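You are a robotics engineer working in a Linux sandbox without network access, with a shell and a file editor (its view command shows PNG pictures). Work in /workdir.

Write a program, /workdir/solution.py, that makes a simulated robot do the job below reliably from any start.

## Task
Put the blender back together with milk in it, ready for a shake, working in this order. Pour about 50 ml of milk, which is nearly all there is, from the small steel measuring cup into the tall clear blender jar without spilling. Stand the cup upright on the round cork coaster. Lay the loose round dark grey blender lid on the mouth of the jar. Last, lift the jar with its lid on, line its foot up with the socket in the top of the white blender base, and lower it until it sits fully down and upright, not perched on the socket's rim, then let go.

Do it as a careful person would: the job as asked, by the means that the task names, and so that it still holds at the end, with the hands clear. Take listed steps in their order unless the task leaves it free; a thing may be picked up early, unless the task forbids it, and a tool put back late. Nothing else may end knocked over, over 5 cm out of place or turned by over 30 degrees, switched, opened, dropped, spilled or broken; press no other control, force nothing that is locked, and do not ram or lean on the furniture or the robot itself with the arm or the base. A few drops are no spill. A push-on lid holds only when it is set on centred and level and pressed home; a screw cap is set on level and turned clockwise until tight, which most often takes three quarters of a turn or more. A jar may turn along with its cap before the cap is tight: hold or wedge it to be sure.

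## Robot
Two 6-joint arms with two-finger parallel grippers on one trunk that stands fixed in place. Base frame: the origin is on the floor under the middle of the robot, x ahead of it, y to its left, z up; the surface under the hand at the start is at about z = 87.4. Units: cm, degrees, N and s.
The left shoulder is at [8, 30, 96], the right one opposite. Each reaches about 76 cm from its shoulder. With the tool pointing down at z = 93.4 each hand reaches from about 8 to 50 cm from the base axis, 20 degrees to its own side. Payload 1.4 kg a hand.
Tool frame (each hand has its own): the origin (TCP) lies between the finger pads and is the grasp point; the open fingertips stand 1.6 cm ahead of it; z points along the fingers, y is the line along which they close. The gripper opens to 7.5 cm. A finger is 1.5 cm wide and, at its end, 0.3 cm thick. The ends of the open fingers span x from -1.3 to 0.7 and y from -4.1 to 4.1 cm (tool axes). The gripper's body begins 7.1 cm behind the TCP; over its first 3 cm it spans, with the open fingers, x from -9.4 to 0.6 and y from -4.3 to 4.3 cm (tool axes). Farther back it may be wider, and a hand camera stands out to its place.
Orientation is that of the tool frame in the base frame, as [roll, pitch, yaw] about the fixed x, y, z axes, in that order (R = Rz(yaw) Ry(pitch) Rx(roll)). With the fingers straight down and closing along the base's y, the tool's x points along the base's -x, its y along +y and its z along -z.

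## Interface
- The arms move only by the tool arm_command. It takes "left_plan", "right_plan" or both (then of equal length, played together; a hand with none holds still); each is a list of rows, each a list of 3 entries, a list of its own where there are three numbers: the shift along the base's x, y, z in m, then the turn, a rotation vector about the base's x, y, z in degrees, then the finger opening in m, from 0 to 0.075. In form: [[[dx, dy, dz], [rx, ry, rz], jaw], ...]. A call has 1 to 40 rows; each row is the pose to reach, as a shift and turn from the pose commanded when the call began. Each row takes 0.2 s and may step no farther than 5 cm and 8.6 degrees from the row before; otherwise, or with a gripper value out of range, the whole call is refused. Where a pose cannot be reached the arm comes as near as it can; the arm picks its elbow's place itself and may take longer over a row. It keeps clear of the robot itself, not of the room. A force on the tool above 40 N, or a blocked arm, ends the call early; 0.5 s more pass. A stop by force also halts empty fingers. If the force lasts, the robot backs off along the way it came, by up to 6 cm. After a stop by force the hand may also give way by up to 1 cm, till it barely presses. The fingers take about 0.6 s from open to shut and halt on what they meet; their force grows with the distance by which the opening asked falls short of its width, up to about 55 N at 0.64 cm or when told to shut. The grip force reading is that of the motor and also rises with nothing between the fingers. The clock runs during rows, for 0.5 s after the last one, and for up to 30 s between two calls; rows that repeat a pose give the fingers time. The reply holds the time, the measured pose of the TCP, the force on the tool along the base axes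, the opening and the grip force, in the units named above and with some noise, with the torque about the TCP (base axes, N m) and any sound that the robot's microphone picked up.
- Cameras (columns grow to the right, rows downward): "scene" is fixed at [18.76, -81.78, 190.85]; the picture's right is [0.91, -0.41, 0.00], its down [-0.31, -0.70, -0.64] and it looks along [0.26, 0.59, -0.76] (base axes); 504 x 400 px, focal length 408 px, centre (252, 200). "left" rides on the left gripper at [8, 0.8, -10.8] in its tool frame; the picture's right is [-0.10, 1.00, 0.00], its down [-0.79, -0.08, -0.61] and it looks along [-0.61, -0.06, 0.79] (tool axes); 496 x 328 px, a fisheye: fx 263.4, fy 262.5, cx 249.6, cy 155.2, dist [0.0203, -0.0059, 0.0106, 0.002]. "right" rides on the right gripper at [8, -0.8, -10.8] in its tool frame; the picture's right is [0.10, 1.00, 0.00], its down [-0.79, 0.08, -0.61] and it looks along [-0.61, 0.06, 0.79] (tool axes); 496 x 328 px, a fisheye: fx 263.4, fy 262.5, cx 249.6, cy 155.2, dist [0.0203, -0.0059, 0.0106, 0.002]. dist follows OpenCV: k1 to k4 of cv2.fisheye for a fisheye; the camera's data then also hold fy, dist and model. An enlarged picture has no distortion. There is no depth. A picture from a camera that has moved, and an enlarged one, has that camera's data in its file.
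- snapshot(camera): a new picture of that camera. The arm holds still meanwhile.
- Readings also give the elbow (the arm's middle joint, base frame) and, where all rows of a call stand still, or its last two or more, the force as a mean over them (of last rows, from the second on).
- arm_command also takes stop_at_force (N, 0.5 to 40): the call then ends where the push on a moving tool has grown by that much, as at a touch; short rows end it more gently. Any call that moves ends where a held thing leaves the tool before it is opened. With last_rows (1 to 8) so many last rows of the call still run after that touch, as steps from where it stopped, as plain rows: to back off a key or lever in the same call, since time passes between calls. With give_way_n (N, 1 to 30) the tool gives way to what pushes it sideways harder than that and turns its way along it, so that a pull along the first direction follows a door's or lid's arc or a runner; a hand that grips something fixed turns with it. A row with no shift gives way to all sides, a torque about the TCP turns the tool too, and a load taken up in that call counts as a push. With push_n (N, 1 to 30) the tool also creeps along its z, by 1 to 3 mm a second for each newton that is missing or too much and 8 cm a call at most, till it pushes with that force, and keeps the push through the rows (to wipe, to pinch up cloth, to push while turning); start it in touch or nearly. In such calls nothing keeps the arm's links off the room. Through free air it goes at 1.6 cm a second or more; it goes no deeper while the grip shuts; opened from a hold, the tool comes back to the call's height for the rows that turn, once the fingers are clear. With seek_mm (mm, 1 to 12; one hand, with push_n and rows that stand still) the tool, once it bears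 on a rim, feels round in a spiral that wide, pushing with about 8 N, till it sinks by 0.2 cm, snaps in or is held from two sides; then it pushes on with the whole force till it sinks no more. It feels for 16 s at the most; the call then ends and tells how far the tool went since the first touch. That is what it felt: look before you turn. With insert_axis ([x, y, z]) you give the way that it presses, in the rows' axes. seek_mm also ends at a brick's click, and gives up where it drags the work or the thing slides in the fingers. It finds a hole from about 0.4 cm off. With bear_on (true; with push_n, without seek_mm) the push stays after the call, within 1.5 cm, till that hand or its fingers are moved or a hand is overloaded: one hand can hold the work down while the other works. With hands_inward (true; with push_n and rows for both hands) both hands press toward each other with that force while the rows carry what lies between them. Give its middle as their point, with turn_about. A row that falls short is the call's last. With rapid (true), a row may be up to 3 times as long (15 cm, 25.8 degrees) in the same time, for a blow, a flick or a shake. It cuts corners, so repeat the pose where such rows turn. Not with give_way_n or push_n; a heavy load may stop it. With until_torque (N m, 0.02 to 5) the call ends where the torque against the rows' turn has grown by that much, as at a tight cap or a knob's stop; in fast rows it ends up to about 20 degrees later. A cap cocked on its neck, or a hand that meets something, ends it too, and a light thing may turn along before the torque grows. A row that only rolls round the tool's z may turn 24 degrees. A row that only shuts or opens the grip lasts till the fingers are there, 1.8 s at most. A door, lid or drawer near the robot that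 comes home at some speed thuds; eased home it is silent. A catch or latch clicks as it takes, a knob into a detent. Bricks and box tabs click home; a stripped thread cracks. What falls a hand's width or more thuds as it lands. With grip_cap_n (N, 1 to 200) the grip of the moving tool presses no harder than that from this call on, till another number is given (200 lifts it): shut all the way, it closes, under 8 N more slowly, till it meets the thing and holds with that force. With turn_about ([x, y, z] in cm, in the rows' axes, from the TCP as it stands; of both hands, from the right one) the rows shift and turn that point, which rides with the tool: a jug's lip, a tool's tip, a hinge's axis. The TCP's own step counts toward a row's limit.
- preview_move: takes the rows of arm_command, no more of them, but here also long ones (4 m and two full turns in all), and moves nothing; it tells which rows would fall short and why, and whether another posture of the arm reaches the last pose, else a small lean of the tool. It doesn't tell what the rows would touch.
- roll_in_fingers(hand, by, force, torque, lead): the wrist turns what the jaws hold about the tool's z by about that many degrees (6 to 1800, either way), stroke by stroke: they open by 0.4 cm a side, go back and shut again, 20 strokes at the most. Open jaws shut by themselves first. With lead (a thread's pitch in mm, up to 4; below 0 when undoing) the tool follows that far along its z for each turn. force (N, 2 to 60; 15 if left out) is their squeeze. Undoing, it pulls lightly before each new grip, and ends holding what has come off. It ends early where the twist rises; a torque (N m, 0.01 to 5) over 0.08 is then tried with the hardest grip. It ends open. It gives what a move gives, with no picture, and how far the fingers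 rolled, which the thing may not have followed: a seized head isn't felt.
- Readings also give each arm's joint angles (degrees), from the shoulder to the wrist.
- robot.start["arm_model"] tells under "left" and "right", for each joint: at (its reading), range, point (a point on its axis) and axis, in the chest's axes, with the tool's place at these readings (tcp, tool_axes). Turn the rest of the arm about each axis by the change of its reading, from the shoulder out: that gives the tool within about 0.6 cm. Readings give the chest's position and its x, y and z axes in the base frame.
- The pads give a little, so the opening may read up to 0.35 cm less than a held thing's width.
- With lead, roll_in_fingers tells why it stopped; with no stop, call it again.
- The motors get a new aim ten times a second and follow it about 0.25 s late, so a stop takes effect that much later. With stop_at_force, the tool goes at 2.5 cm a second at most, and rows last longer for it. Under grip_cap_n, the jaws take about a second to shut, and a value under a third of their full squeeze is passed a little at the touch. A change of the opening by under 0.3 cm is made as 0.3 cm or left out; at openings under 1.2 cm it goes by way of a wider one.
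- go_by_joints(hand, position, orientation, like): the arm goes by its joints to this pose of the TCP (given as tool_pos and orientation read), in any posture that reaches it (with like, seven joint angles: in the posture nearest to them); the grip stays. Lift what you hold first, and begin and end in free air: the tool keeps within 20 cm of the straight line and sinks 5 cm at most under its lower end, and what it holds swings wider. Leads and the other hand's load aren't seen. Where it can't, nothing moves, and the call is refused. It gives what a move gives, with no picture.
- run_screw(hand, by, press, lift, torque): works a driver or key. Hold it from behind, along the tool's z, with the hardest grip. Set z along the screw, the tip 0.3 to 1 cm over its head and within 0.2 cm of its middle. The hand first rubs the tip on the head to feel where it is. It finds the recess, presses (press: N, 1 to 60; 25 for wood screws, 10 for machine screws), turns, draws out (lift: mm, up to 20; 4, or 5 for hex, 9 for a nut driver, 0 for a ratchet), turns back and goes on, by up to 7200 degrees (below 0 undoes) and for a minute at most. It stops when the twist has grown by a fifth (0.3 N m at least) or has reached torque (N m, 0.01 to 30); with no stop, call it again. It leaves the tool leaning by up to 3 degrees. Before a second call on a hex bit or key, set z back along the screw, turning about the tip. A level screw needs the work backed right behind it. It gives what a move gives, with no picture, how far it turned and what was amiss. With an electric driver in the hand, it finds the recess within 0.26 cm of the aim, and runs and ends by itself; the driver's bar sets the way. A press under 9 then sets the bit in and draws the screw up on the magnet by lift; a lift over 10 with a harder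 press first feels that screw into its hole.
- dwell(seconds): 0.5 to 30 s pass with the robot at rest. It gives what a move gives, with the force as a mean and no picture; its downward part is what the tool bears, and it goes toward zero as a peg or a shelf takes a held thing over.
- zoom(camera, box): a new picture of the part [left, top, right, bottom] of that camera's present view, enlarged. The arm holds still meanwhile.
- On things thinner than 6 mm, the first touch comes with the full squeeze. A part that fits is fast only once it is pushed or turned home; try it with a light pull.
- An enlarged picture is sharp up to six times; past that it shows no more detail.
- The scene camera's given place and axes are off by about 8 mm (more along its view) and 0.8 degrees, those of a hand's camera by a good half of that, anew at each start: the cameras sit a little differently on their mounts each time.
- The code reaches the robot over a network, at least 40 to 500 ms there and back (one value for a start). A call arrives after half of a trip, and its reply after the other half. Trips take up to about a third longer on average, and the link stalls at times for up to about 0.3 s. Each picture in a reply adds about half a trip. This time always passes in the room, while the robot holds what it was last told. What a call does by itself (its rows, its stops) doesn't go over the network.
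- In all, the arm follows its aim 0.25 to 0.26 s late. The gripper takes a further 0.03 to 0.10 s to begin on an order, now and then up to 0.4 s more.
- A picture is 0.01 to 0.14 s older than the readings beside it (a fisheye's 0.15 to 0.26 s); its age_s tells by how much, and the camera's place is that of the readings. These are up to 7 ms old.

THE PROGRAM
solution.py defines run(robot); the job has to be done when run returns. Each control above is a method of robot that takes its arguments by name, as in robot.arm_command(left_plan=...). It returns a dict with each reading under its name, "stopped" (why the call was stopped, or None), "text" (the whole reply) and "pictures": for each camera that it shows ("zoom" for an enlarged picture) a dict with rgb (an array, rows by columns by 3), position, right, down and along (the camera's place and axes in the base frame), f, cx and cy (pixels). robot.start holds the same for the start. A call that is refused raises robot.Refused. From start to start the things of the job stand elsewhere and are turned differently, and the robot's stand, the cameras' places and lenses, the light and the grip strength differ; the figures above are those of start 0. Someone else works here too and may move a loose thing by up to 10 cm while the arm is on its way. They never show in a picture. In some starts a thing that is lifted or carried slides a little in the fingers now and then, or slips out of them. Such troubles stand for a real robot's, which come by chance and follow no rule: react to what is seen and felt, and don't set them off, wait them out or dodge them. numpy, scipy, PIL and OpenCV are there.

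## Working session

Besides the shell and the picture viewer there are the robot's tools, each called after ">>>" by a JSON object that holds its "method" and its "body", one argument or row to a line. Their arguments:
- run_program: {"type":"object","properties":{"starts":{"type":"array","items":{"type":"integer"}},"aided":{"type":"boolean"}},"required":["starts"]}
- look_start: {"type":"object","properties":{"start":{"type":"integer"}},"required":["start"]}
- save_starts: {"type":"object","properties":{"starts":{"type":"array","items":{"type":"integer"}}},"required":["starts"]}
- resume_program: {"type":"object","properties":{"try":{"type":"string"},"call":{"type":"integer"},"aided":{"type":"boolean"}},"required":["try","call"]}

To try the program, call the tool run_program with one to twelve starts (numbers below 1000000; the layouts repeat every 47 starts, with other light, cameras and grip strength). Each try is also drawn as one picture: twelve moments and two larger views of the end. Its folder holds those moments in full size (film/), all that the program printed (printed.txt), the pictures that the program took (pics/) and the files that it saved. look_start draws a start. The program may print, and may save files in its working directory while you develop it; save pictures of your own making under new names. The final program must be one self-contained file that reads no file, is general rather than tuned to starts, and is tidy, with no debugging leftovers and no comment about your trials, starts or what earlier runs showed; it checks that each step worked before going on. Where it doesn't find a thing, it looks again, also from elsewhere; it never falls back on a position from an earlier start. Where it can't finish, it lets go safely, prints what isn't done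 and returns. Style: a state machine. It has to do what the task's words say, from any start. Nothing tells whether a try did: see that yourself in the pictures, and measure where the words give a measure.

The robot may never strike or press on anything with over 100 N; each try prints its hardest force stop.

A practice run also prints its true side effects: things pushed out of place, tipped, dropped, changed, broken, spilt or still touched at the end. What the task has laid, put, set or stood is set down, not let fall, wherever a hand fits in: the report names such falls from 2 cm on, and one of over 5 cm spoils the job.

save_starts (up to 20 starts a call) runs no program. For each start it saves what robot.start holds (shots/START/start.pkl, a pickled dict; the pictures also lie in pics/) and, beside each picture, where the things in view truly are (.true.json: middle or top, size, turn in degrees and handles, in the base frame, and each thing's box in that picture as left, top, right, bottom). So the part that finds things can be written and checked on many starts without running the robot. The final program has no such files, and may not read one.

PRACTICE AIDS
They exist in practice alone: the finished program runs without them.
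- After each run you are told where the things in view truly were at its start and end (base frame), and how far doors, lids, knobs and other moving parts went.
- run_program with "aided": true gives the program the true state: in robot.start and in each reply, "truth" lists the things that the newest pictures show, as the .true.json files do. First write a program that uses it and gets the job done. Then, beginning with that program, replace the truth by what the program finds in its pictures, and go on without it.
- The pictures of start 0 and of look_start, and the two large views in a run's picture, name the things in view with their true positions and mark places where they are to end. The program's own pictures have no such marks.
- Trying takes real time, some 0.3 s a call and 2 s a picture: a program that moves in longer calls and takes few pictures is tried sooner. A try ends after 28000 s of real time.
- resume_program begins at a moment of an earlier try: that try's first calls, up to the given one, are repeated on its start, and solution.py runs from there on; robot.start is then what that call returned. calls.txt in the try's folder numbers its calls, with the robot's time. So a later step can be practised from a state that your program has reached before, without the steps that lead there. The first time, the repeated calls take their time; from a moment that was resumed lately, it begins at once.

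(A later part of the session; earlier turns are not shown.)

>>> {"method": "run_program", "body": {
  "starts": [18,19,20,21,22,25,26,27,28,29,30,31],
  "aided": true
}}

```text
start 18: the program ran to its end; ended at 497 s after 405 calls; force stops 0; side effects: none; picture: runs/043_start18/film.png
truly, at the start (base frame, cm): measuring cup middle [50.3, -28.4, 94.0], turned -73.0 degrees; blender jar middle [45.1, -9.4, 102.4], turned 173.0 degrees; cork coaster middle [48.6, 11.1, 91.6], turned 57.0 degrees; blender jar lid middle [50.0, -50.0, 93.5], turned -180.0 degrees; blender base jar seat top [76.5, -26.5, 104.9], turned -80.0 degrees; knotted salt sachet middle [47.5, 38.5, 95.5], turned 180.0 degrees; crumpled freezer bag middle [57.0, 54.0, 93.1], turned 180.0 degrees; blender base dial middle [66.7, -28.2, 98.4], turned to 0.0 degrees (shut 0.0, open 140.0); breakfast top drawer middle [57.8, -11.7, 70.4], slid to 0.0 (shut 0.0, open 40.0); small cutting board middle [56.0, 58.5, 91.6], turned -180.0 degrees; kettle switch middle [69.4, -41.0, 95.2], turned to 0.0 degrees (shut 0.0, open 14.0); pot cupboard right door middle [39.9, 27.1, 48.7], turned to 0.0 degrees (shut 0.0, open 100.0)
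truly, at the end (base frame, cm): measuring cup middle [51.0, 16.2, 94.5], turned -148.0 degrees; blender jar middle [74.5, -24.7, 115.9], turned -45.0 degrees; cork coaster middle [54.1, 18.5, 91.6], turned 58.0 degrees; blender jar lid middle [76.3, -26.5, 128.4], turned -47.0 degrees; blender base jar seat top [76.5, -26.5, 104.9], turned -80.0 degrees; knotted salt sachet middle [47.5, 38.5, 95.5], turned 180.0 degrees; aluminium dutch pot middle [-7.3, -76.5, 97.7], turned -155.0 degrees; aluminium dutch pot lid middle [-7.3, -76.5, 104.8], turned -155.0 degrees; crumpled freezer bag middle [57.0, 54.0, 93.1], turned 180.0 degrees; small cutting board middle [56.0, 58.5, 91.6], turned -180.0 degrees
truly, parts that move: blender base dial turns from 0 (shut) to 140 (open) degrees: 0 at the start, 0 to 0 on the way, 0 at the end; breakfast top drawer slides from 0 (shut) to 400 (open) mm: 0 at the start, 0 to 0 on the way, 0 at the end; kettle switch turns from 0 (shut) to 14 (open) degrees: 0 at the start, 0 to 0 on the way, 0 at the end; pot cupboard right door turns from 0 (shut) to 100 (open) degrees: 0 at the start, 0 to 0 on the way, 0 at the end; toaster cancel button slides from 0 (shut) to 2 (open) mm: -0 at the start, -0 to -0 on the way, -0 at the end; kettle lid turns from 0 (shut) to 82 (open) degrees: -0 at the start, -0 to -0 on the way, -0 at the end; toaster browning dial turns from 0 (shut) to 250 (open) degrees: 100 at the start, 100 to 100 on the way, 100 at the end; toaster lever slides from 0 (shut) to 74 (open) mm: -0 at the start, -0 to -0 on the way, -0 at the end
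calibrate: the coaster has moved
About 49 of 68 ml are in the jar.
The blender is ready.

start 19: the program ran to its end; ended at 736 s after 422 calls; force stops 0; side effects: none; picture: runs/043_start19/film.png
truly, at the start (base frame, cm): measuring cup middle [43.9, -18.5, 94.0], turned 90.0 degrees; blender jar middle [54.6, 0.0, 102.4], turned 180.0 degrees; cork coaster middle [45.1, 17.8, 91.6], turned -74.0 degrees; blender jar lid middle [50.0, -40.0, 93.5], turned -180.0 degrees; blender base jar seat top [76.5, -16.5, 104.9], turned -80.0 degrees; knotted salt sachet middle [47.5, 48.5, 95.5], turned 180.0 degrees; blender base dial middle [66.7, -18.2, 98.4], turned to 0.0 degrees (shut 0.0, open 140.0); breakfast top drawer middle [57.8, -1.7, 70.4], slid to 0.0 (shut 0.0, open 40.0); kettle switch middle [69.4, -31.0, 95.2], turned to 0.0 degrees (shut 0.0, open 14.0); pot cupboard right door middle [39.9, 37.1, 48.7], turned to 0.0 degrees (shut 0.0, open 100.0); broccoli floret middle [70.2, 20.8, 100.8], turned -107.0 degrees; broccoli floret middle [68.3, 15.1, 101.3], turned -31.0 degrees; broccoli floret middle [68.2, 18.7, 105.2], turned -104.0 degrees; crumpled freezer bag middle [57.0, 64.0, 93.1], turned 180.0 degrees; broccoli floret middle [71.4, 13.5, 96.0], turned -87.0 degrees; broccoli floret middle [70.0, 10.7, 98.8], turned 165.0 degrees
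truly, at the end (base frame, cm): measuring cup middle [43.2, 21.5, 94.5], turned 120.0 degrees; blender jar middle [74.5, -18.2, 115.9], turned 44.0 degrees; cork coaster middle [45.2, 17.8, 91.6], turned -74.0 degrees; blender jar lid middle [76.4, -16.4, 128.4], turned 164.0 degrees; aluminium dutch pot middle [-7.3, -66.5, 97.7], turned -155.0 degrees; aluminium dutch pot lid middle [-7.3, -66.5, 104.8], turned -155.0 degrees; coffee carafe middle [46.1, -76.3, 104.2], turned 138.0 degrees
truly, parts that move: blender base dial turns from 0 (shut) to 140 (open) degrees: 0 at the start, 0 to 0 on the way, 0 at the end; breakfast top drawer slides from 0 (shut) to 400 (open) mm: 0 at the start, 0 to 0 on the way, 0 at the end; kettle switch turns from 0 (shut) to 14 (open) degrees: 0 at the start, 0 to 0 on the way, 0 at the end; pot cupboard right door turns from 0 (shut) to 100 (open) degrees: 0 at the start, 0 to 0 on the way, 0 at the end; coffee maker brew button slides from 0 (shut) to 3 (open) mm: -0 at the start, -0 to -0 on the way, -0 at the end; kettle lid turns from 0 (shut) to 82 (open) degrees: -0 at the start, -0 to -0 on the way, -0 at the end; toaster browning dial turns from 0 (shut) to 250 (open) degrees: 100 at the start, 100 to 100 on the way, 100 at the end; toaster lever slides from 0 (shut) to 74 (open) mm: -0 at the start, -0 to -0 on the way, -0 at the end
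About 49 of 66 ml are in the jar.
The blender is ready.

start 20: the program ran to its end; ended at 505 s after 360 calls; force stops 0; side effects: none; picture: runs/043_start20/film.png
truly, at the start (base frame, cm): measuring cup middle [52.2, -28.6, 94.0], turned -178.0 degrees; blender jar middle [47.8, -12.1, 102.4], turned -8.0 degrees; cork coaster middle [45.0, 4.7, 91.6], turned -62.0 degrees; blender jar lid middle [50.0, -50.0, 93.5], turned -180.0 degrees; blender base jar seat top [76.5, -26.5, 104.9], turned -80.0 degrees; knotted salt sachet middle [47.5, 38.5, 95.5], turned 180.0 degrees; crumpled freezer bag middle [57.0, 54.0, 93.1], turned 180.0 degrees; breakfast top drawer middle [57.8, -11.7, 70.4], slid to 0.0 (shut 0.0, open 40.0); blender base dial middle [66.7, -28.2, 98.4], turned to 0.0 degrees (shut 0.0, open 140.0); small cutting board middle [56.0, 58.5, 91.6], turned -180.0 degrees; kettle switch middle [69.4, -41.0, 95.2], turned to 0.0 degrees (shut 0.0, open 14.0); pot cupboard right door middle [39.9, 27.1, 48.7], turned to 0.0 degrees (shut 0.0, open 100.0)
truly, at the end (base frame, cm): measuring cup middle [40.8, 5.0, 94.5], turned 178.0 degrees; blender jar middle [74.3, -25.1, 115.9], turned -29.0 degrees; cork coaster middle [45.1, 4.9, 91.6], turned -62.0 degrees; blender jar lid middle [76.6, -26.4, 128.4], turned -43.0 degrees; knotted salt sachet middle [47.5, 38.5, 95.5], turned 180.0 degrees; aluminium dutch pot middle [-7.3, -76.5, 97.7], turned -155.0 degrees; aluminium dutch pot lid middle [-7.3, -76.5, 104.8], turned -155.0 degrees; crumpled freezer bag middle [57.0, 54.0, 93.1], turned 180.0 degrees; small cutting board middle [56.0, 58.5, 91.6], turned -180.0 degrees
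truly, parts that move: breakfast top drawer slides from 0 (shut) to 400 (open) mm: 0 at the start, 0 to 0 on the way, 0 at the end; blender base dial turns from 0 (shut) to 140 (open) degrees: 0 at the start, 0 to 0 on the way, 0 at the end; kettle switch turns from 0 (shut) to 14 (open) degrees: 0 at the start, 0 to 0 on the way, 0 at the end; pot cupboard right door turns from 0 (shut) to 100 (open) degrees: 0 at the start, 0 to 0 on the way, 0 at the end; kettle lid turns from 0 (shut) to 82 (open) degrees: -0 at the start, -0 to -0 on the way, -0 at the end; toaster browning dial turns from 0 (shut) to 250 (open) degrees: 100 at the start, 100 to 100 on the way, 100 at the end; toaster lever slides from 0 (shut) to 74 (open) mm: -0 at the start, -0 to -0 on the way, -0 at the end; toaster cancel button slides from 0 (shut) to 2 (open) mm: -0 at the start, -0 to -0 on the way, -0 at the end
About 45 of 56 ml are in the jar.
The blender is ready.

start 21: the program ran to its end; ended at 965 s after 520 calls; force stops 0; side effects: none; picture: runs/043_start21/film.png
truly, at the start (base frame, cm): measuring cup middle [51.4, -22.5, 94.0], turned -173.0 degrees; blender jar middle [44.5, -5.4, 102.4], turned 98.0 degrees; cork coaster middle [53.5, 19.3, 91.6], turned 128.0 degrees; blender jar lid middle [50.0, -40.0, 93.5], turned -180.0 degrees; blender base jar seat top [76.5, -16.5, 104.9], turned -80.0 degrees; knotted salt sachet middle [47.5, 48.5, 95.5], turned 180.0 degrees; blender base dial middle [66.7, -18.2, 98.4], turned to 0.0 degrees (shut 0.0, open 140.0); kettle switch middle [69.4, -31.0, 95.2], turned to 0.0 degrees (shut 0.0, open 14.0); pot cupboard right door middle [39.9, 37.1, 48.7], turned to 0.0 degrees (shut 0.0, open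 100.0); broccoli floret middle [70.2, 20.8, 100.8], turned -107.0 degrees; broccoli floret middle [68.2, 18.7, 105.2], turned -104.0 degrees; broccoli floret middle [68.3, 15.1, 101.3], turned -31.0 degrees; breakfast top drawer middle [57.8, -1.7, 70.4], slid to 0.0 (shut 0.0, open 40.0); crumpled freezer bag middle [57.0, 64.0, 93.1], turned 180.0 degrees; broccoli floret middle [71.4, 13.5, 96.0], turned -87.0 degrees; broccoli floret middle [70.0, 10.7, 98.8], turned 165.0 degrees
truly, at the end (base frame, cm): measuring cup middle [50.1, 16.9, 94.5], turned -151.0 degrees; blender jar middle [74.5, -18.3, 115.9], turned 45.0 degrees; cork coaster middle [53.5, 19.4, 91.6], turned 128.0 degrees; blender jar lid middle [76.4, -16.4, 128.4], turned -121.0 degrees; blender base jar seat top [76.5, -16.5, 104.9], turned -80.0 degrees; aluminium dutch pot middle [-7.3, -66.5, 97.7], turned -155.0 degrees; aluminium dutch pot lid middle [-7.3, -66.5, 104.8], turned -155.0 degrees
truly, parts that move: blender base dial turns from 0 (shut) to 140 (open) degrees: 0 at the start, 0 to 0 on the way, 0 at the end; kettle switch turns from 0 (shut) to 14 (open) degrees: 0 at the start, 0 to 0 on the way, 0 at the end; pot cupboard right door turns from 0 (shut) to 100 (open) degrees: 0 at the start, 0 to 0 on the way, 0 at the end; breakfast top drawer slides from 0 (shut) to 400 (open) mm: 0 at the start, 0 to 0 on the way, 0 at the end; coffee maker brew button slides from 0 (shut) to 3 (open) mm: -0 at the start, -0 to -0 on the way, -0 at the end; kettle lid turns from 0 (shut) to 82 (open) degrees: -0 at the start, -0 to -0 on the way, -0 at the end; toaster cancel button slides from 0 (shut) to 2 (open) mm: -0 at the start, -0 to -0 on the way, -0 at the end; toaster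 browning dial turns from 0 (shut) to 250 (open) degrees: 100 at the start, 100 to 100 on the way, 100 at the end
About 50 of 69 ml are in the jar.
inspect: the closed jar has moved
recover: the closed jar is not to be found
take_jar: the closed jar is not to be found
take_jar: the closed jar is not to be found
take_jar: the closed jar is not to be found
take_jar: the closed jar is not to be found
take_jar: the closed jar is not to be found
take_jar: the closed jar is not to be found
take_jar: the closed jar is not to be found
take_jar: the closed jar is not to be found
take_jar: the closed jar is not to be found
take_jar: the closed jar is not to be found
take_jar: the closed jar is not to be found
take_jar: the closed jar is not to be found
take_jar: the closed jar is not to be found
take_jar: the closed jar is not to be found
Not done: seat the jar in the base

start 22: the program ran to its end; ended at 489 s after 394 calls; force stops 0; side effects: none; picture: runs/043_start22/film.png
truly, at the start (base frame, cm): measuring cup middle [45.0, -25.6, 94.0], turned 104.0 degrees; blender jar middle [54.6, -5.0, 102.4], turned 180.0 degrees; cork coaster middle [50.1, 14.8, 91.6], turned -40.0 degrees; blender jar lid middle [50.0, -45.0, 93.5], turned -180.0 degrees; blender base jar seat top [76.5, -21.5, 104.9], turned -80.0 degrees; knotted salt sachet middle [47.5, 43.5, 95.5], turned 180.0 degrees; blender base dial middle [66.7, -23.2, 98.4], turned to 0.0 degrees (shut 0.0, open 140.0); kettle switch middle [69.4, -36.0, 95.2], turned to 0.0 degrees (shut 0.0, open 14.0); crumpled freezer bag middle [57.0, 59.0, 93.1], turned 180.0 degrees; breakfast top drawer middle [57.8, -6.7, 70.4], slid to 0.0 (shut 0.0, open 40.0); pot cupboard right door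 middle [39.9, 32.1, 48.7], turned to 0.0 degrees (shut 0.0, open 100.0); small cutting board middle [56.0, 63.5, 91.6], turned -180.0 degrees; broccoli floret middle [70.2, 15.8, 100.8], turned -107.0 degrees; broccoli floret middle [68.2, 13.7, 105.2], turned -104.0 degrees; broccoli floret middle [68.3, 10.1, 101.3], turned -31.0 degrees
truly, at the end (base frame, cm): measuring cup middle [47.1, 12.7, 94.5], turned -149.0 degrees; blender jar middle [74.4, -23.3, 115.9], turned 43.0 degrees; cork coaster middle [50.3, 15.0, 91.6], turned -39.0 degrees; blender jar lid middle [76.3, -21.5, 128.4], turned 134.0 degrees; knotted salt sachet middle [47.5, 43.5, 95.5], turned 180.0 degrees; aluminium dutch pot middle [-7.3, -71.5, 97.7], turned -155.0 degrees; aluminium dutch pot lid middle [-7.3, -71.5, 104.8], turned -155.0 degrees
truly, parts that move: blender base dial turns from 0 (shut) to 140 (open) degrees: 0 at the start, 0 to 0 on the way, 0 at the end; kettle switch turns from 0 (shut) to 14 (open) degrees: 0 at the start, 0 to 0 on the way, 0 at the end; breakfast top drawer slides from 0 (shut) to 400 (open) mm: 0 at the start, 0 to 0 on the way, 0 at the end; pot cupboard right door turns from 0 (shut) to 100 (open) degrees: 0 at the start, 0 to 0 on the way, 0 at the end; kettle lid turns from 0 (shut) to 82 (open) degrees: -0 at the start, -0 to -0 on the way, -0 at the end; toaster cancel button slides from 0 (shut) to 2 (open) mm: -0 at the start, -0 to -0 on the way, -0 at the end; coffee maker brew button slides from 0 (shut) to 3 (open) mm: -0 at the start, -0 to -0 on the way, -0 at the end; toaster browning dial turns from 0 (shut) to 250 (open) degrees: 100 at the start, 100 to 100 on the way, 100 at the end
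About 52 of 66 ml are in the jar.
The blender is ready.

start 25: the program ran to its end; ended at 745 s after 443 calls; force stops 0; side effects: none; picture: runs/043_start25/film.png
truly, at the start (base frame, cm): measuring cup middle [43.3, -23.9, 94.0], turned 21.0 degrees; blender jar middle [52.6, -0.2, 102.4], turned -92.0 degrees; cork coaster middle [53.5, 20.3, 91.6], turned -165.0 degrees; blender jar lid middle [50.0, -40.0, 93.5], turned -180.0 degrees; blender base jar seat top [76.5, -16.5, 104.9], turned -80.0 degrees; knotted salt sachet middle [47.5, 48.5, 95.5], turned 180.0 degrees; kettle switch middle [69.4, -31.0, 95.2], turned to 0.0 degrees (shut 0.0, open 14.0); pot cupboard right door middle [39.9, 37.1, 48.7], turned to 0.0 degrees (shut 0.0, open 100.0); broccoli floret middle [68.3, 15.1, 101.3], turned -31.0 degrees; broccoli floret middle [68.2, 18.7, 105.2], turned -104.0 degrees; blender base dial middle [66.7, -18.2, 98.4], turned to 0.0 degrees (shut 0.0, open 140.0); crumpled freezer bag middle [57.0, 64.0, 93.1], turned 180.0 degrees; broccoli floret middle [71.4, 13.5, 96.0], turned -87.0 degrees; coffee carafe middle [46.1, -76.3, 104.2], turned 138.0 degrees; broccoli floret middle [70.0, 10.7, 98.8], turned 165.0 degrees
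truly, at the end (base frame, cm): measuring cup middle [49.9, 22.4, 94.5], turned 149.0 degrees; blender jar middle [74.1, -15.3, 115.9], turned -30.0 degrees; cork coaster middle [53.6, 20.3, 91.6], turned -165.0 degrees; blender jar lid middle [76.4, -16.6, 128.4], turned -136.0 degrees; aluminium dutch pot middle [-7.3, -66.5, 97.7], turned -155.0 degrees; aluminium dutch pot lid middle [-7.3, -66.5, 104.8], turned -155.0 degrees; knotted salt sachet middle [47.5, 48.5, 95.5], turned 180.0 degrees
truly, parts that move: kettle switch turns from 0 (shut) to 14 (open) degrees: 0 at the start, 0 to 0 on the way, 0 at the end; pot cupboard right door turns from 0 (shut) to 100 (open) degrees: 0 at the start, 0 to 0 on the way, 0 at the end; blender base dial turns from 0 (shut) to 140 (open) degrees: 0 at the start, 0 to 0 on the way, 0 at the end; coffee maker brew button slides from 0 (shut) to 3 (open) mm: -0 at the start, -0 to -0 on the way, -0 at the end; kettle lid turns from 0 (shut) to 82 (open) degrees: -0 at the start, -0 to -0 on the way, -0 at the end; toaster cancel button slides from 0 (shut) to 2 (open) mm: -0 at the start, -0 to -0 on the way, -0 at the end; breakfast top drawer slides from 0 (shut) to 400 (open) mm: 0 at the start, 0 to 0 on the way, 0 at the end; toaster browning dial turns from 0 (shut) to 250 (open) degrees: 100 at the start, 100 to 100 on the way, 100 at the end
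About 51 of 65 ml are in the jar.
The blender is ready.

start 26: the program ran to its end; ended at 59 s after 118 calls; force stops 0; side effects: none; picture: runs/043_start26/film.png
truly, at the start (base frame, cm): measuring cup middle [42.4, -20.3, 94.0], turned 64.0 degrees; blender jar middle [54.6, 0.0, 102.4], turned 180.0 degrees; cork coaster middle [41.6, 25.1, 91.6], turned 156.0 degrees; blender jar lid middle [50.0, -40.0, 93.5], turned -180.0 degrees; blender base jar seat top [76.5, -16.5, 104.9], turned -80.0 degrees; knotted salt sachet middle [47.5, 48.5, 95.5], turned 180.0 degrees; kettle switch middle [69.4, -31.0, 95.2], turned to 0.0 degrees (shut 0.0, open 14.0); pot cupboard right door middle [39.9, 37.1, 48.7], turned to 0.0 degrees (shut 0.0, open 100.0); broccoli floret middle [68.3, 15.1, 101.3], turned -31.0 degrees; broccoli floret middle [68.2, 18.7, 105.2], turned -104.0 degrees; broccoli floret middle [70.7, 17.2, 97.1], turned 115.0 degrees; blender base dial middle [66.7, -18.2, 98.4], turned to 0.0 degrees (shut 0.0, open 140.0); crumpled freezer bag middle [57.0, 64.0, 93.1], turned 180.0 degrees; broccoli floret middle [71.4, 13.5, 96.0], turned -87.0 degrees; broccoli floret middle [70.0, 10.7, 98.8], turned 165.0 degrees
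truly, at the end (base frame, cm): measuring cup middle [42.4, -20.3, 94.0], turned 64.0 degrees; blender jar middle [54.6, 0.0, 102.4], turned 180.0 degrees; cork coaster middle [41.6, 25.1, 91.6], turned 156.0 degrees; blender jar lid middle [50.0, -40.0, 93.5], turned -180.0 degrees; blender base jar seat top [76.5, -16.5, 104.9], turned -80.0 degrees; aluminium dutch pot middle [-7.3, -66.5, 97.7], turned -155.0 degrees; aluminium dutch pot lid middle [-7.3, -66.5, 104.8], turned -155.0 degrees; knotted salt sachet middle [47.5, 48.5, 95.5], turned 180.0 degrees
truly, parts that move: kettle switch turns from 0 (shut) to 14 (open) degrees: 0 at the start, 0 to 0 on the way, 0 at the end; pot cupboard right door turns from 0 (shut) to 100 (open) degrees: 0 at the start, 0 to 0 on the way, 0 at the end; blender base dial turns from 0 (shut) to 140 (open) degrees: 0 at the start, 0 to 0 on the way, 0 at the end
survey: the base is not to be found
survey: the base is not to be found
survey: the base is not to be found
survey: the base is not to be found
survey: the base is not to be found
survey: the base is not to be found
survey: the base is not to be found
survey: the base is not to be found
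survey: the base is not to be found
survey: the base is not to be found
survey: the base is not to be found
survey: the base is not to be found
survey: the base is not to be found
survey: the base is not to be found
survey: the base is not to be found
survey: the base is not to be found
Not done: pour the milk; stand the cup on the coaster; lay the lid on the jar; seat the jar in the base

start 27: the program ran to its end; ended at 360 s after 238 calls; force stops 0; side effects: measuring cup is still touched; picture: runs/043_start27/film.png
truly, at the start (base frame, cm): measuring cup middle [47.1, -19.2, 94.0], turned 102.0 degrees; blender jar middle [54.6, 0.0, 102.4], turned 180.0 degrees; cork coaster middle [41.4, 28.7, 91.6], turned -103.0 degrees; blender jar lid middle [50.0, -40.0, 93.5], turned -180.0 degrees; blender base jar seat top [76.5, -16.5, 104.9], turned -80.0 degrees; knotted salt sachet middle [47.5, 48.5, 95.5], turned 180.0 degrees; blender base dial middle [66.7, -18.2, 98.4], turned to 0.0 degrees (shut 0.0, open 140.0); kettle switch middle [69.4, -31.0, 95.2], turned to 0.0 degrees (shut 0.0, open 14.0); pot cupboard right door middle [39.9, 37.1, 48.7], turned to 0.0 degrees (shut 0.0, open 100.0); broccoli floret middle [68.2, 18.7, 105.2], turned -104.0 degrees; broccoli floret middle [68.3, 15.1, 101.3], turned -31.0 degrees; broccoli floret middle [70.7, 17.2, 97.1], turned 115.0 degrees; crumpled freezer bag middle [57.0, 64.0, 93.1], turned 180.0 degrees; breakfast top drawer middle [57.8, -1.7, 70.4], slid to 0.0 (shut 0.0, open 40.0); broccoli floret middle [71.4, 13.5, 96.0], turned -87.0 degrees
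truly, at the end (base frame, cm): measuring cup middle [50.7, 6.7, 118.0], turned 151.0 degrees; blender jar middle [54.6, 0.0, 102.4], turned 180.0 degrees; cork coaster middle [41.4, 28.7, 91.6], turned -103.0 degrees; blender jar lid middle [50.0, -40.0, 93.5], turned -180.0 degrees; blender base jar seat top [76.5, -16.5, 104.9], turned -80.0 degrees; broccoli floret middle [68.2, 18.7, 105.2], turned -104.0 degrees; broccoli floret middle [71.2, 11.6, 103.2], turned -129.0 degrees; broccoli floret middle [68.3, 15.1, 101.3], turned -31.0 degrees; broccoli floret middle [71.1, 7.1, 102.2], turned 12.0 degrees; broccoli floret middle [72.5, 16.4, 103.8], turned 90.0 degrees; aluminium dutch pot middle [-7.3, -66.5, 97.7], turned -155.0 degrees; aluminium dutch pot lid middle [-7.3, -66.5, 104.8], turned -155.0 degrees; broccoli floret middle [70.0, 10.7, 98.8], turned 165.0 degrees; broccoli floret middle [74.1, 4.4, 103.7], turned 105.0 degrees; broccoli floret middle [70.2, 20.8, 100.8], turned -107.0 degrees; broccoli floret middle [75.2, 11.5, 103.5], turned -165.0 degrees
truly, parts that move: blender base dial turns from 0 (shut) to 140 (open) degrees: 0 at the start, 0 to 0 on the way, 0 at the end; kettle switch turns from 0 (shut) to 14 (open) degrees: 0 at the start, 0 to 0 on the way, 0 at the end; pot cupboard right door turns from 0 (shut) to 100 (open) degrees: 0 at the start, 0 to 0 on the way, 0 at the end; breakfast top drawer slides from 0 (shut) to 400 (open) mm: 0 at the start, 0 to 0 on the way, 0 at the end; kettle lid turns from 0 (shut) to 82 (open) degrees: -0 at the start, -0 to -0 on the way, -0 at the end; toaster cancel button slides from 0 (shut) to 2 (open) mm: -0 at the start, -0 to -0 on the way, -0 at the end; toaster browning dial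 turns from 0 (shut) to 250 (open) degrees: 100 at the start, 100 to 100 on the way, 100 at the end
stand_cup: a pose on the way is out of reach
stand_cup: a pose on the way is out of reach
stand_cup: a pose on the way is out of reach
stand_cup: a pose on the way is out of reach
free_hand: a pose on the way is out of reach
free_hand: a pose on the way is out of reach
free_hand: a pose on the way is out of reach
free_hand: a pose on the way is out of reach
free_hand: a pose on the way is out of reach
free_hand: a pose on the way is out of reach
free_hand: a pose on the way is out of reach
free_hand: a pose on the way is out of reach
free_hand: a pose on the way is out of reach
free_hand: a pose on the way is out of reach
free_hand: a pose on the way is out of reach
free_hand: a pose on the way is out of reach
give_up: a pose on the way is out of reach
give_up: a pose on the way is out of reach
give_up: a pose on the way is out of reach
give_up: a pose on the way is out of reach
Not done: stand the cup on the coaster; lay the lid on the jar; seat the jar in the base

start 28: the program ran to its end; ended at 510 s after 378 calls; force stops 0; side effects: none; picture: runs/043_start28/film.png
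truly, at the start (base frame, cm): measuring cup middle [47.6, -30.9, 94.0], turned 10.0 degrees; blender jar middle [49.8, -12.0, 102.4], turned -74.0 degrees; cork coaster middle [52.7, 11.0, 91.6], turned 57.0 degrees; blender jar lid middle [50.0, -50.0, 93.5], turned -180.0 degrees; blender base jar seat top [76.5, -26.5, 104.9], turned -80.0 degrees; knotted salt sachet middle [47.5, 38.5, 95.5], turned 180.0 degrees; crumpled freezer bag middle [57.0, 54.0, 93.1], turned 180.0 degrees; coffee carafe middle [46.1, -86.3, 104.2], turned 138.0 degrees; small cutting board middle [56.0, 58.5, 91.6], turned -180.0 degrees; corner cupboard door middle [25.3, -69.9, 48.7], turned to 0.0 degrees (shut 0.0, open 100.0); pot cupboard right door middle [39.9, 27.1, 48.7], turned to 0.0 degrees (shut 0.0, open 100.0)
truly, at the end (base frame, cm): measuring cup middle [49.1, 9.0, 94.5], turned -150.0 degrees; blender jar middle [46.1, -15.7, 102.4], turned -44.0 degrees; cork coaster middle [52.8, 11.1, 91.6], turned 56.0 degrees; blender jar lid middle [47.7, -17.5, 115.2], turned -165.0 degrees; blender base jar seat top [76.5, -26.5, 104.9], turned -80.0 degrees; knotted salt sachet middle [47.5, 38.5, 95.5], turned 180.0 degrees; aluminium dutch pot lid middle [-7.3, -76.5, 104.8], turned -155.0 degrees; aluminium dutch pot middle [-7.3, -76.5, 97.7], turned -155.0 degrees; crumpled freezer bag middle [57.0, 54.0, 93.1], turned 180.0 degrees; small cutting board middle [56.0, 58.5, 91.6], turned -180.0 degrees
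truly, parts that move: corner cupboard door turns from 0 (shut) to 100 (open) degrees: 0 at the start, 0 to 0 on the way, 0 at the end; pot cupboard right door turns from 0 (shut) to 100 (open) degrees: 0 at the start, 0 to 0 on the way, 0 at the end; blender base dial turns from 0 (shut) to 140 (open) degrees: 0 at the start, 0 to 0 on the way, 0 at the end; breakfast top drawer slides from 0 (shut) to 400 (open) mm: 0 at the start, 0 to 0 on the way, 0 at the end; coffee maker brew button slides from 0 (shut) to 3 (open) mm: -0 at the start, -0 to -0 on the way, -0 at the end; kettle switch turns from 0 (shut) to 14 (open) degrees: 0 at the start, 0 to 0 on the way, 0 at the end; toaster browning dial turns from 0 (shut) to 250 (open) degrees: 100 at the start, 100 to 100 on the way, 100 at the end; kettle lid turns from 0 (shut) to 82 (open) degrees: -0 at the start, -0 to -0 on the way, -0 at the end
About 51 of 65 ml are in the jar.
lay_lid: the lid does not lie flat on the jar
take_lid: no grip on the lid leads to its goal
take_lid: no grip on the lid leads to its goal
take_lid: no grip on the lid leads to its goal
take_lid: no grip on the lid leads to its goal
take_lid: no grip on the lid leads to its goal
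take_lid: no grip on the lid leads to its goal
take_lid: no grip on the lid leads to its goal
take_lid: no grip on the lid leads to its goal
take_lid: no grip on the lid leads to its goal
take_lid: no grip on the lid leads to its goal
take_lid: no grip on the lid leads to its goal
take_lid: no grip on the lid leads to its goal
take_lid: no grip on the lid leads to its goal
take_lid: no grip on the lid leads to its goal
take_lid: no grip on the lid leads to its goal
Not done: lay the lid on the jar; seat the jar in the base

start 29: the program ran to its end; ended at 452 s after 349 calls; force stops 0; side effects: none; picture: runs/043_start29/film.png
truly, at the start (base frame, cm): measuring cup middle [44.7, -23.8, 94.0], turned -170.0 degrees; blender jar middle [54.6, -10.0, 102.4], turned 180.0 degrees; cork coaster middle [50.7, 11.2, 91.6], turned 79.0 degrees; blender jar lid middle [50.0, -50.0, 93.5], turned -180.0 degrees; blender base jar seat top [76.5, -26.5, 104.9], turned -80.0 degrees; knotted salt sachet middle [47.5, 38.5, 95.5], turned 180.0 degrees; crumpled freezer bag middle [57.0, 54.0, 93.1], turned 180.0 degrees; small cutting board middle [56.0, 58.5, 91.6], turned -180.0 degrees; blender base dial middle [66.7, -28.2, 98.4], turned to 0.0 degrees (shut 0.0, open 140.0); pot cupboard right door middle [39.9, 27.1, 48.7], turned to 0.0 degrees (shut 0.0, open 100.0); kettle switch middle [69.4, -41.0, 95.2], turned to 0.0 degrees (shut 0.0, open 14.0); breakfast top drawer middle [57.8, -11.7, 70.4], slid to 0.0 (shut 0.0, open 40.0)
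truly, at the end (base frame, cm): measuring cup middle [47.6, 9.2, 94.5], turned -151.0 degrees; blender jar middle [74.1, -27.8, 115.9], turned 31.0 degrees; cork coaster middle [50.8, 11.3, 91.6], turned 79.0 degrees; blender jar lid middle [76.4, -26.4, 128.4], turned -137.0 degrees; knotted salt sachet middle [47.5, 38.5, 95.5], turned 180.0 degrees; aluminium dutch pot lid middle [-7.3, -76.5, 104.8], turned -155.0 degrees; aluminium dutch pot middle [-7.3, -76.5, 97.7], turned -155.0 degrees
truly, parts that move: blender base dial turns from 0 (shut) to 140 (open) degrees: 0 at the start, 0 to 0 on the way, 0 at the end; pot cupboard right door turns from 0 (shut) to 100 (open) degrees: 0 at the start, 0 to 0 on the way, 0 at the end; kettle switch turns from 0 (shut) to 14 (open) degrees: 0 at the start, 0 to 0 on the way, 0 at the end; breakfast top drawer slides from 0 (shut) to 400 (open) mm: 0 at the start, 0 to 0 on the way, 0 at the end; kettle lid turns from 0 (shut) to 82 (open) degrees: -0 at the start, -0 to -0 on the way, -0 at the end; toaster cancel button slides from 0 (shut) to 2 (open) mm: -0 at the start, -0 to -0 on the way, -0 at the end; coffee maker brew button slides from 0 (shut) to 3 (open) mm: -0 at the start, -0 to -0 on the way, -0 at the end; toaster browning dial turns from 0 (shut) to 250 (open) degrees: 100 at the start, 100 to 100 on the way, 100 at the end
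About 47 of 67 ml are in the jar.
The blender is ready.

start 30: the program ran to its end; ended at 679 s after 481 calls; force stops 0; side effects: none; picture: runs/043_start30/film.png
truly, at the start (base frame, cm): measuring cup middle [45.9, -27.7, 94.0], turned -1.0 degrees; blender jar middle [46.5, -11.0, 102.4], turned 85.0 degrees; cork coaster middle [46.2, 15.6, 91.6], turned 101.0 degrees; blender jar lid middle [50.0, -50.0, 93.5], turned -180.0 degrees; blender base jar seat top [76.5, -26.5, 104.9], turned -80.0 degrees; knotted salt sachet middle [47.5, 38.5, 95.5], turned 180.0 degrees; crumpled freezer bag middle [57.0, 54.0, 93.1], turned 180.0 degrees; small cutting board middle [56.0, 58.5, 91.6], turned -180.0 degrees; blender base dial middle [66.7, -28.2, 98.4], turned to 0.0 degrees (shut 0.0, open 140.0); kettle switch middle [69.4, -41.0, 95.2], turned to 0.0 degrees (shut 0.0, open 14.0); pot cupboard right door middle [39.9, 27.1, 48.7], turned to 0.0 degrees (shut 0.0, open 100.0); breakfast top drawer middle [57.8, -11.7, 70.4], slid to 0.0 (shut 0.0, open 40.0)
truly, at the end (base frame, cm): measuring cup middle [42.8, 13.5, 94.5], turned -151.0 degrees; blender jar middle [74.2, -27.6, 115.9], turned 29.0 degrees; cork coaster middle [46.3, 15.8, 91.6], turned 101.0 degrees; blender jar lid middle [76.5, -26.3, 128.4], turned -91.0 degrees; blender base jar seat top [76.5, -26.5, 104.9], turned -80.0 degrees; aluminium dutch pot lid middle [-7.3, -76.5, 104.8], turned -155.0 degrees; aluminium dutch pot middle [-7.3, -76.5, 97.7], turned -155.0 degrees
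truly, parts that move: blender base dial turns from 0 (shut) to 140 (open) degrees: 0 at the start, 0 to 0 on the way, 0 at the end; kettle switch turns from 0 (shut) to 14 (open) degrees: 0 at the start, 0 to 0 on the way, 0 at the end; pot cupboard right door turns from 0 (shut) to 100 (open) degrees: 0 at the start, 0 to 0 on the way, 0 at the end; breakfast top drawer slides from 0 (shut) to 400 (open) mm: 0 at the start, 0 to 0 on the way, 0 at the end; kettle lid turns from 0 (shut) to 82 (open) degrees: -0 at the start, -0 to -0 on the way, -0 at the end; toaster cancel button slides from 0 (shut) to 2 (open) mm: -0 at the start, -0 to -0 on the way, -0 at the end; toaster browning dial turns from 0 (shut) to 250 (open) degrees: 100 at the start, 100 to 100 on the way, 100 at the end; toaster lever slides from 0 (shut) to 74 (open) mm: -0 at the start, -0 to -0 on the way, -0 at the end
About 48 of 66 ml are in the jar.
inspect: not everything is in its place
inspect: not everything is in its place
inspect: not everything is in its place
inspect: not everything is in its place
inspect: not everything is in its place
inspect: not everything is in its place
inspect: not everything is in its place
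inspect: not everything is in its place
inspect: not everything is in its place
inspect: not everything is in its place
inspect: not everything is in its place
inspect: not everything is in its place
inspect: not everything is in its place
inspect: not everything is in its place
inspect: not everything is in its place
inspect: not everything is in its place
The blender is ready.

start 31: the program ran to its end; ended at 684 s after 520 calls; force stops 0; side effects: none; picture: runs/043_start31/film.png
truly, at the start (base frame, cm): measuring cup middle [50.8, -35.2, 94.0], turned 170.0 degrees; blender jar middle [45.8, -10.0, 102.4], turned 163.0 degrees; cork coaster middle [53.2, 12.8, 91.6], turned 89.0 degrees; blender jar lid middle [50.0, -50.0, 93.5], turned -180.0 degrees; blender base jar seat top [76.5, -26.5, 104.9], turned -80.0 degrees; knotted salt sachet middle [47.5, 38.5, 95.5], turned 180.0 degrees; crumpled freezer bag middle [57.0, 54.0, 93.1], turned 180.0 degrees; coffee carafe middle [46.1, -86.3, 104.2], turned 138.0 degrees; small cutting board middle [56.0, 58.5, 91.6], turned -180.0 degrees; corner cupboard door middle [25.3, -69.9, 48.7], turned to 0.0 degrees (shut 0.0, open 100.0); pot cupboard right door middle [39.9, 27.1, 48.7], turned to 0.0 degrees (shut 0.0, open 100.0)
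truly, at the end (base frame, cm): measuring cup middle [49.7, 12.2, 94.5], turned -161.0 degrees; blender jar middle [75.0, -27.9, 115.9], turned 32.0 degrees; cork coaster middle [53.4, 13.0, 91.6], turned 89.0 degrees; blender jar lid middle [77.2, -26.5, 128.4], turned -134.0 degrees; blender base jar seat top [77.4, -26.5, 104.9], turned -80.0 degrees; knotted salt sachet middle [47.5, 38.5, 95.5], turned 180.0 degrees; aluminium dutch pot lid middle [-7.3, -76.5, 104.8], turned -155.0 degrees; aluminium dutch pot middle [-7.3, -76.5, 97.7], turned -155.0 degrees; crumpled freezer bag middle [57.0, 54.0, 93.1], turned 180.0 degrees
truly, parts that move: corner cupboard door turns from 0 (shut) to 100 (open) degrees: 0 at the start, 0 to 0 on the way, 0 at the end; pot cupboard right door turns from 0 (shut) to 100 (open) degrees: 0 at the start, 0 to 0 on the way, 0 at the end; blender base dial turns from 0 (shut) to 140 (open) degrees: 0 at the start, 0 to 0 on the way, 0 at the end; kettle switch turns from 0 (shut) to 14 (open) degrees: 0 at the start, 0 to 0 on the way, 0 at the end; kettle lid turns from 0 (shut) to 82 (open) degrees: -0 at the start, -0 to -0 on the way, -0 at the end; toaster cancel button slides from 0 (shut) to 2 (open) mm: -0 at the start, -0 to -0 on the way, -0 at the end; toaster browning dial turns from 0 (shut) to 250 (open) degrees: 100 at the start, 100 to 100 on the way, 100 at the end; toaster lever slides from 0 (shut) to 74 (open) mm: -0 at the start, -0 to -0 on the way, -0 at the end
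About 51 of 67 ml are in the jar.
seat_jar: the jar's foot does not enter the socket
The blender is ready.
```

```bash
cd /workdir; cp -r src dev/src_043; c(){ cut -c1-170; }; echo S26; head -12 runs/043_start26/log.txt | c; echo S27; grep -B8 -m1 -A4 "out of reach" runs/043_start27/log.txt | c; echo S28; grep -A22 -m1 "== lay_lid" runs/043_start28/log.txt | c
```

```text
S26
   0 #0 == survey real 0 cpu 1 pics 0
  12 #11 fit base (79.61,-15.54,91.40 h0.0 t0.0) d [0.3 0.6] sure 0.96 [0.35] TRUE [76.5, -16.5, 104.9] y-80.0 tNone z0 L0
  12 #12 fit base (84.74,-34.69,91.40 h0.0 t0.0) d [0.48 0.24] sure 0.72 [0.26] TRUE [76.5, -16.5, 104.9] y-80.0 tNone z0 L1
  12 #13 fit base (72.75,-36.85,91.40 h0.0 t0.0) d [-0.02  0.11] sure 0.67 [0.24] TRUE [76.5, -16.5, 104.9] y-80.0 tNone z0 L2
  12 #13 PRINT survey: the base is not to be found
  12 #13 == recover real 16 cpu 2 pics 7
  12 #13 == survey real 16 cpu 2 pics 7
  12 #18 fit base (79.61,-15.54,91.40 h0.0 t0.0) d [0.3 0.6] sure 0.97 [0.35] TRUE [76.5, -16.5, 104.9] y-80.0 tNone z0 L3
  12 #19 fit base (84.62,-35.40,91.40 h0.0 t0.0) d [ 0.39 -0.47] sure 0.75 [0.27] TRUE [76.5, -16.5, 104.9] y-80.0 tNone z0 L4
  12 #20 fit base (71.47,-37.46,91.40 h0.0 t0.0) d [-1.14 -0.49] sure 0.65 [0.24] TRUE [76.5, -16.5, 104.9] y-80.0 tNone z0 L5
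  12 #20 PRINT survey: the base is not to be found
  12 #20 == recover real 26 cpu 4 pics 14
S27
 267 #156 closed 1.79
 271 #160 held cup (48.02,-23.05,93.37 h135.1 t1.4) d [ 0.23 -0.05  0.26] [-1.  -2.1 -0.2] [0.63 0.24] w 1.79 TRUE [44.7, -20.2, 95.3] y136.0 t1 z92.4 L20
 277 #164 == pour real 405 cpu 62 pics 93
 288 #173 held cup (55.33,4.47,114.33 h148.8 t1.7) d [ 0.25 -0.21 -0.41] [ 1.7 -0.3 -0.7] [0.61 0.14] w 1.79 TRUE [51.2, 6.3, 117.1] y150.0 t2 z114.2 L21
 294 #177 held cup (56.41,6.65,117.85 h147.3 t42.2) d [ 0.16 -0.4   0.42] [-0.  -3.5 -2.8] [0.68 0.22] w 1.79 TRUE [51.2, 7.2, 119.5] y152.0 t38 z115.0 L22
 303 #180 held cup (56.37,6.87,118.82 h149.9 t66.5) d [ 0.09 -0.08  0.02] [-1.1  0.7 -0.2] [0.54 0.2 ] w 1.75 TRUE [50.8, 6.6, 119.6] y155.0 t64 z114.9 L23
 320 #184 == stand_cup real 532 cpu 67 pics 104
 320 #184 plan cup 0.2 left hdl58 None
 320 #185 PRINT stand_cup: a pose on the way is out of reach
 320 #185 == recover real 534 cpu 68 pics 105
 323 #187 == stand_cup real 538 cpu 68 pics 106
 323 #187 plan cup 0.2 left hdl58 None
 323 #188 PRINT stand_cup: a pose on the way is out of reach
S28
 423 #287 == lay_lid real 743 cpu 87 pics 144
 437 #297 refine jar True (48.42,-17.13,91.40 h135.7 t0.0) d [0.01 0.02 0.  ] [0.44] TRUE [46.1, -15.7, 102.4] y-44.0 t0 z91.4 L39
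 437 #299 held lid (48.54,-17.04,115.83 h18.8 t2.4) d [0.26 0.1  0.16] [ 0.4 -1.8  1.8] [0.23 0.34] w 3.86 TRUE [47.8, -17.5, 118.3] y-163.0 t2 z116.0 L40
 443 #304 held lid (48.92,-16.92,115.31 h14.8 t7.2) d [-0.08  0.    0.01] [ 0.3  0.2 -0.7] [0.22 0.34] w 3.86 TRUE [48.0, -17.4, 117.7] y-166.0 t7 z114.7 L41
 456 #308 lowered [-0.12 -0.03  0.25]
 461 #312 refine jar True (48.41,-17.16,91.40 h135.2 t0.0) d [-0.   -0.03  0.  ] [0.43] TRUE [46.1, -15.7, 102.4] y-44.0 t0 z91.4 L42
 461 #314 see_askew lid True (47.93,-17.36,112.78 h-0.0 t6.3) d [-0.36 -0.19 -0.02] [0.35 0.27] TRUE [47.7, -17.5, 115.2] y-165.0 t4 z112.4 L43
 461 #314 PRINT lay_lid: the lid does not lie flat on the jar
 461 #314 == recover real 849 cpu 95 pics 156
 465 #316 == take_lid real 855 cpu 95 pics 157
 465 #317 refine lid False (47.93,-17.36,112.78 h-0.0 t6.3) d [0. 0. 0.] [0.31] TRUE [47.7, -17.5, 115.2] y-165.0 t4 z112.4 L44
 471 #320 refine lid True (48.00,-17.13,112.77 h-0.0 t6.3) d [ 0.06  0.23 -0.01] [0.57] TRUE [47.7, -17.5, 115.2] y-165.0 t4 z112.4 L45
 471 #321 refine jar True (48.44,-17.20,91.40 h136.6 t0.0) d [ 0.03 -0.03  0.  ] [0.5] TRUE [46.1, -15.7, 102.4] y-44.0 t0 z91.4 L46
 471 #321 PRINT take_lid: no grip on the lid leads to its goal
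 471 #321 == recover real 872 cpu 96 pics 161
 474 #323 == take_lid real 876 cpu 96 pics 162
 474 #324 refine lid True (48.02,-17.06,112.77 h-0.0 t6.3) d [ 0.03  0.07 -0.  ] [0.58] TRUE [47.7, -17.5, 115.2] y-165.0 t4 z112.4 L47
 474 #325 refine jar True (48.43,-17.20,91.40 h136.5 t0.0) d [-0.01 -0.01  0.  ] [0.52] TRUE [46.1, -15.7, 102.4] y-44.0 t0 z91.4 L48
 474 #325 PRINT take_lid: no grip on the lid leads to its goal
 474 #325 == recover real 879 cpu 97 pics 164
 476 #327 == take_lid real 884 cpu 97 pics 165
 476 #328 refine lid True (48.03,-17.07,112.77 h-0.0 t6.3) d [ 0.   -0.01 -0.  ] [0.58] TRUE [47.7, -17.5, 115.2] y-165.0 t4 z112.4 L49
 476 #329 refine jar True (48.44,-17.19,91.40 h136.7 t0.0) d [0.02 0.01 0.  ] [0.51] TRUE [46.1, -15.7, 102.4] y-44.0 t0 z91.4 L50
```

```bash
cd /workdir && c(){ cut -c1-170; }; echo S21; grep -B3 -A9 -m1 "== inspect" runs/043_start21/log.txt | c; echo S30; grep -B2 -A6 -m1 "== inspect" runs/043_start30/log.txt | c; echo S31; grep -A26 -m1 "== seat_jar" runs/043_start31/log.txt | sed 's/ d \[[^]]*\] \[[^]]*\]//' | c
```

```text
S21
 416 #308 held closed jar (78.20,-17.08,109.95 h-137.3 t9.3) d [ 0.87 -1.2   0.03] [-1.2 -2.3 -2.8] [0.33 0.54] w 1.55 TRUE [73.9, -18.9, 120.6] y44.0 t7 z108.2 L42
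 423 #314 held closed jar (77.19,-15.16,109.46 h-133.7 t6.4) d [-0.51  0.69 -0.45] [0.9 1.7 1.3] [0.3  0.53] w 1.55 TRUE [73.8, -17.8, 120.4] y47.0 t6 z108.3 L43
 436 #327 held closed jar (77.20,-16.22,105.21 h-135.7 t2.2) d [ 0.29 -0.2   0.1 ] [ 0.1 -0.3 -0.7] [0.3  0.43] w 1.55 TRUE [74.4, -18.6, 116.3] y45.0 t2 z105.0 L44
 448 #333 == inspect real 865 cpu 108 pics 165
 448 #334 missing? closed jar [0.04 0.48] TRUE [74.5, -18.3, 115.9] y45.0 t0 z104.9 L45
 448 #335 missing? closed jar [0.04 0.48] TRUE [74.5, -18.3, 115.9] y45.0 t0 z104.9 L46
 448 #335 PRINT inspect: the closed jar has moved
 448 #335 == recover real 866 cpu 108 pics 167
 448 #336 missing? closed jar [0.04 0.48] TRUE [74.5, -18.3, 115.9] y45.0 t0 z104.9 L47
 448 #337 missing? closed jar [0.05 0.48] TRUE [74.5, -18.3, 115.9] y45.0 t0 z104.9 L48
 448 #338 refine closed jar False (76.97,-16.50,104.90 h-135.9 t0.0) d [0. 0. 0.] [0.09] TRUE [74.5, -18.3, 115.9] y45.0 t0 z104.9 L49
 448 #339 see_askew closed jar False (76.97,-16.50,104.90 h-135.9 t0.0) d [0. 0. 0.] [0.09] TRUE [74.5, -18.3, 115.9] y45.0 t0 z104.9 L50
 465 #344 refine closed jar False (76.97,-16.50,104.90 h-135.9 t0.0) d [0. 0. 0.] [0.09] TRUE [74.5, -18.3, 115.9] y45.0 t0 z104.9 L51
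S30
 558 #364 held closed jar (78.88,-25.37,109.78 h-148.6 t8.3) d [0.27 0.26 0.09] [ 0.3 -1.6  1.3] [0.32 0.23] w 1.53 TRUE [73.6, -27.7, 120.6] y30.0 t8 z108.0 L47
 570 #374 held closed jar (78.00,-25.83,104.52 h-150.7 t1.1) d [-0.04 -0.22 -0.14] [-0.6 -0.1 -0.4] [0.31 0.27] w 1.53 TRUE [74.0, -27.6, 116.0] y29.0 t1 z104.7 L48
 583 #380 == inspect real 876 cpu 109 pics 176
 583 #381 missing? closed jar [0.07 0.47] TRUE [74.2, -27.6, 115.9] y29.0 t0 z104.9 L49
 590 #384 missing? closed jar [0.08 0.47] TRUE [74.2, -27.6, 115.9] y29.0 t0 z104.9 L50
 597 #387 refine cup True (47.56,15.98,91.90 h-150.4 t0.0) d [0.01 0.05 0.  ] [0.84] TRUE [42.8, 13.5, 94.5] y-151.0 t0 z91.9 L51
 597 #388 refine coaster True (47.28,16.28,91.40 h0.0 t0.0) d [-0.09  0.02  0.  ] [0.96] TRUE [46.3, 15.8, 91.6] y101.0 t0 z91.4 L52
 597 #389 see_askew closed jar False (77.82,-25.88,104.90 h-150.5 t0.0) d [0. 0. 0.] [0.19] TRUE [74.2, -27.6, 115.9] y29.0 t0 z104.9 L53
 597 #389 PRINT inspect: not everything is in its place
S31
 406 #295 == seat_jar real 698 cpu 91 pics 154
 424 #312 helper True [ 0.15 -0.44 -0.37] eye [ 43.  13. 115.] base (77.42,-25.97,91.40 h0.0 t0.0) [0.49 0.15] L43
 424 #315 held closed jar (69.55,-22.21,109.74 h-146.8 t27.6) [0.52 0.38] w 1.62 TRUE [71.2, -26.1, 120.4] y33.0 t27 z105.3 L44
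 435 #324 held closed jar (78.26,-25.73,107.75 h-147.6 t3.4) [0.63 0.5 ] w 1.62 TRUE [74.4, -27.4, 118.8] y32.0 t3 z107.2 L45
 444 #332 held closed jar (78.56,-25.78,107.64 h-150.2 t2.4) [0.62 0.49] w 1.62 TRUE [74.7, -27.5, 118.8] y30.0 t2 z107.4 L46
 462 #347 held closed jar (78.26,-25.25,107.41 h-149.2 t3.5) [0.64 0.44] w 1.59 TRUE [74.5, -27.8, 118.6] y31.0 t3 z107.0 L47
 470 #351 held closed jar (77.19,-25.95,107.20 h-148.0 t9.4) [0.6  0.38] w 1.59 TRUE [75.6, -27.5, 118.8] y32.0 t10 z106.1 L48
 480 #360 held closed jar (77.07,-25.30,107.48 h-149.5 t2.2) [0.61 0.52] w 1.62 TRUE [73.8, -27.8, 119.0] y30.0 t2 z107.7 L49
 489 #368 held closed jar (79.00,-25.69,107.56 h-149.8 t2.5) [0.66 0.47] w 1.62 TRUE [75.0, -27.7, 118.8] y30.0 t2 z107.3 L50
 507 #383 held closed jar (78.86,-25.84,107.44 h-148.1 t4.0) [0.63 0.44] w 1.59 TRUE [74.7, -27.9, 118.7] y32.0 t4 z106.9 L51
 516 #387 held closed jar (77.03,-25.78,107.23 h-148.3 t9.6) [0.62 0.37] w 1.59 TRUE [75.5, -27.7, 118.9] y31.0 t9 z106.2 L52
 525 #396 held closed jar (76.64,-24.70,107.59 h-149.6 t2.4) [0.59 0.5 ] w 1.59 TRUE [73.4, -27.2, 118.9] y30.0 t2 z107.6 L53
 534 #404 held closed jar (78.64,-24.99,107.77 h-149.7 t2.8) [0.65 0.4 ] w 1.59 TRUE [74.7, -27.1, 118.9] y30.0 t3 z107.4 L54
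 552 #419 held closed jar (78.40,-25.42,107.54 h-148.4 t3.9) [0.64 0.32] w 1.59 TRUE [74.5, -27.9, 118.6] y32.0 t3 z107.0 L55
 560 #423 held closed jar (76.74,-25.90,107.43 h-147.5 t10.0) [0.61 0.25] w 1.59 TRUE [75.6, -27.4, 118.9] y32.0 t10 z106.1 L56
 570 #432 held closed jar (77.42,-25.80,107.80 h-149.5 t2.0) [0.64 0.39] w 1.59 TRUE [74.0, -28.2, 119.0] y30.0 t2 z107.6 L57
 578 #440 held closed jar (78.57,-26.50,107.77 h-149.8 t2.3) [0.66 0.37] w 1.59 TRUE [74.9, -28.4, 118.9] y30.0 t3 z107.3 L58
 599 #456 held closed jar (79.33,-26.28,107.21 h-148.9 t4.2) [0.62 0.28] w 1.59 TRUE [74.8, -27.9, 118.7] y31.0 t3 z107.0 L59
 607 #457 PRINT seat_jar: the jar's foot does not enter the socket
 607 #457 == recover real 1046 cpu 148 pics 210
 610 #461 == take_jar real 1050 cpu 148 pics 211
 610 #462 refine base False (77.42,-25.97,91.40 h0.0 t0.0) TRUE [76.7, -26.4, 104.9] y-80.0 tNone z0 L60
 610 #462 plan closed jar 0.7 right b-59/l100/z14 None
 612 #463 == seat_jar real 1051 cpu 148 pics 212
 626 #474 helper True [ 0.15 -0.18  0.05] eye [ 39.   9. 114.] base (77.42,-25.97,91.40 h0.0 t0.0) [0.12 0.29] L61
 626 #477 held closed jar (75.51,-25.82,107.70 h-150.5 t9.3) [0.6 0.4] w 1.59 TRUE [74.0, -27.9, 119.3] y29.0 t9 z106.5 L62
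 636 #485 held closed jar (77.83,-25.89,106.71 h-148.9 t1.5) [0.63 0.37] w 1.62 TRUE [74.8, -27.8, 118.1] y31.0 t1 z106.8 L63
```

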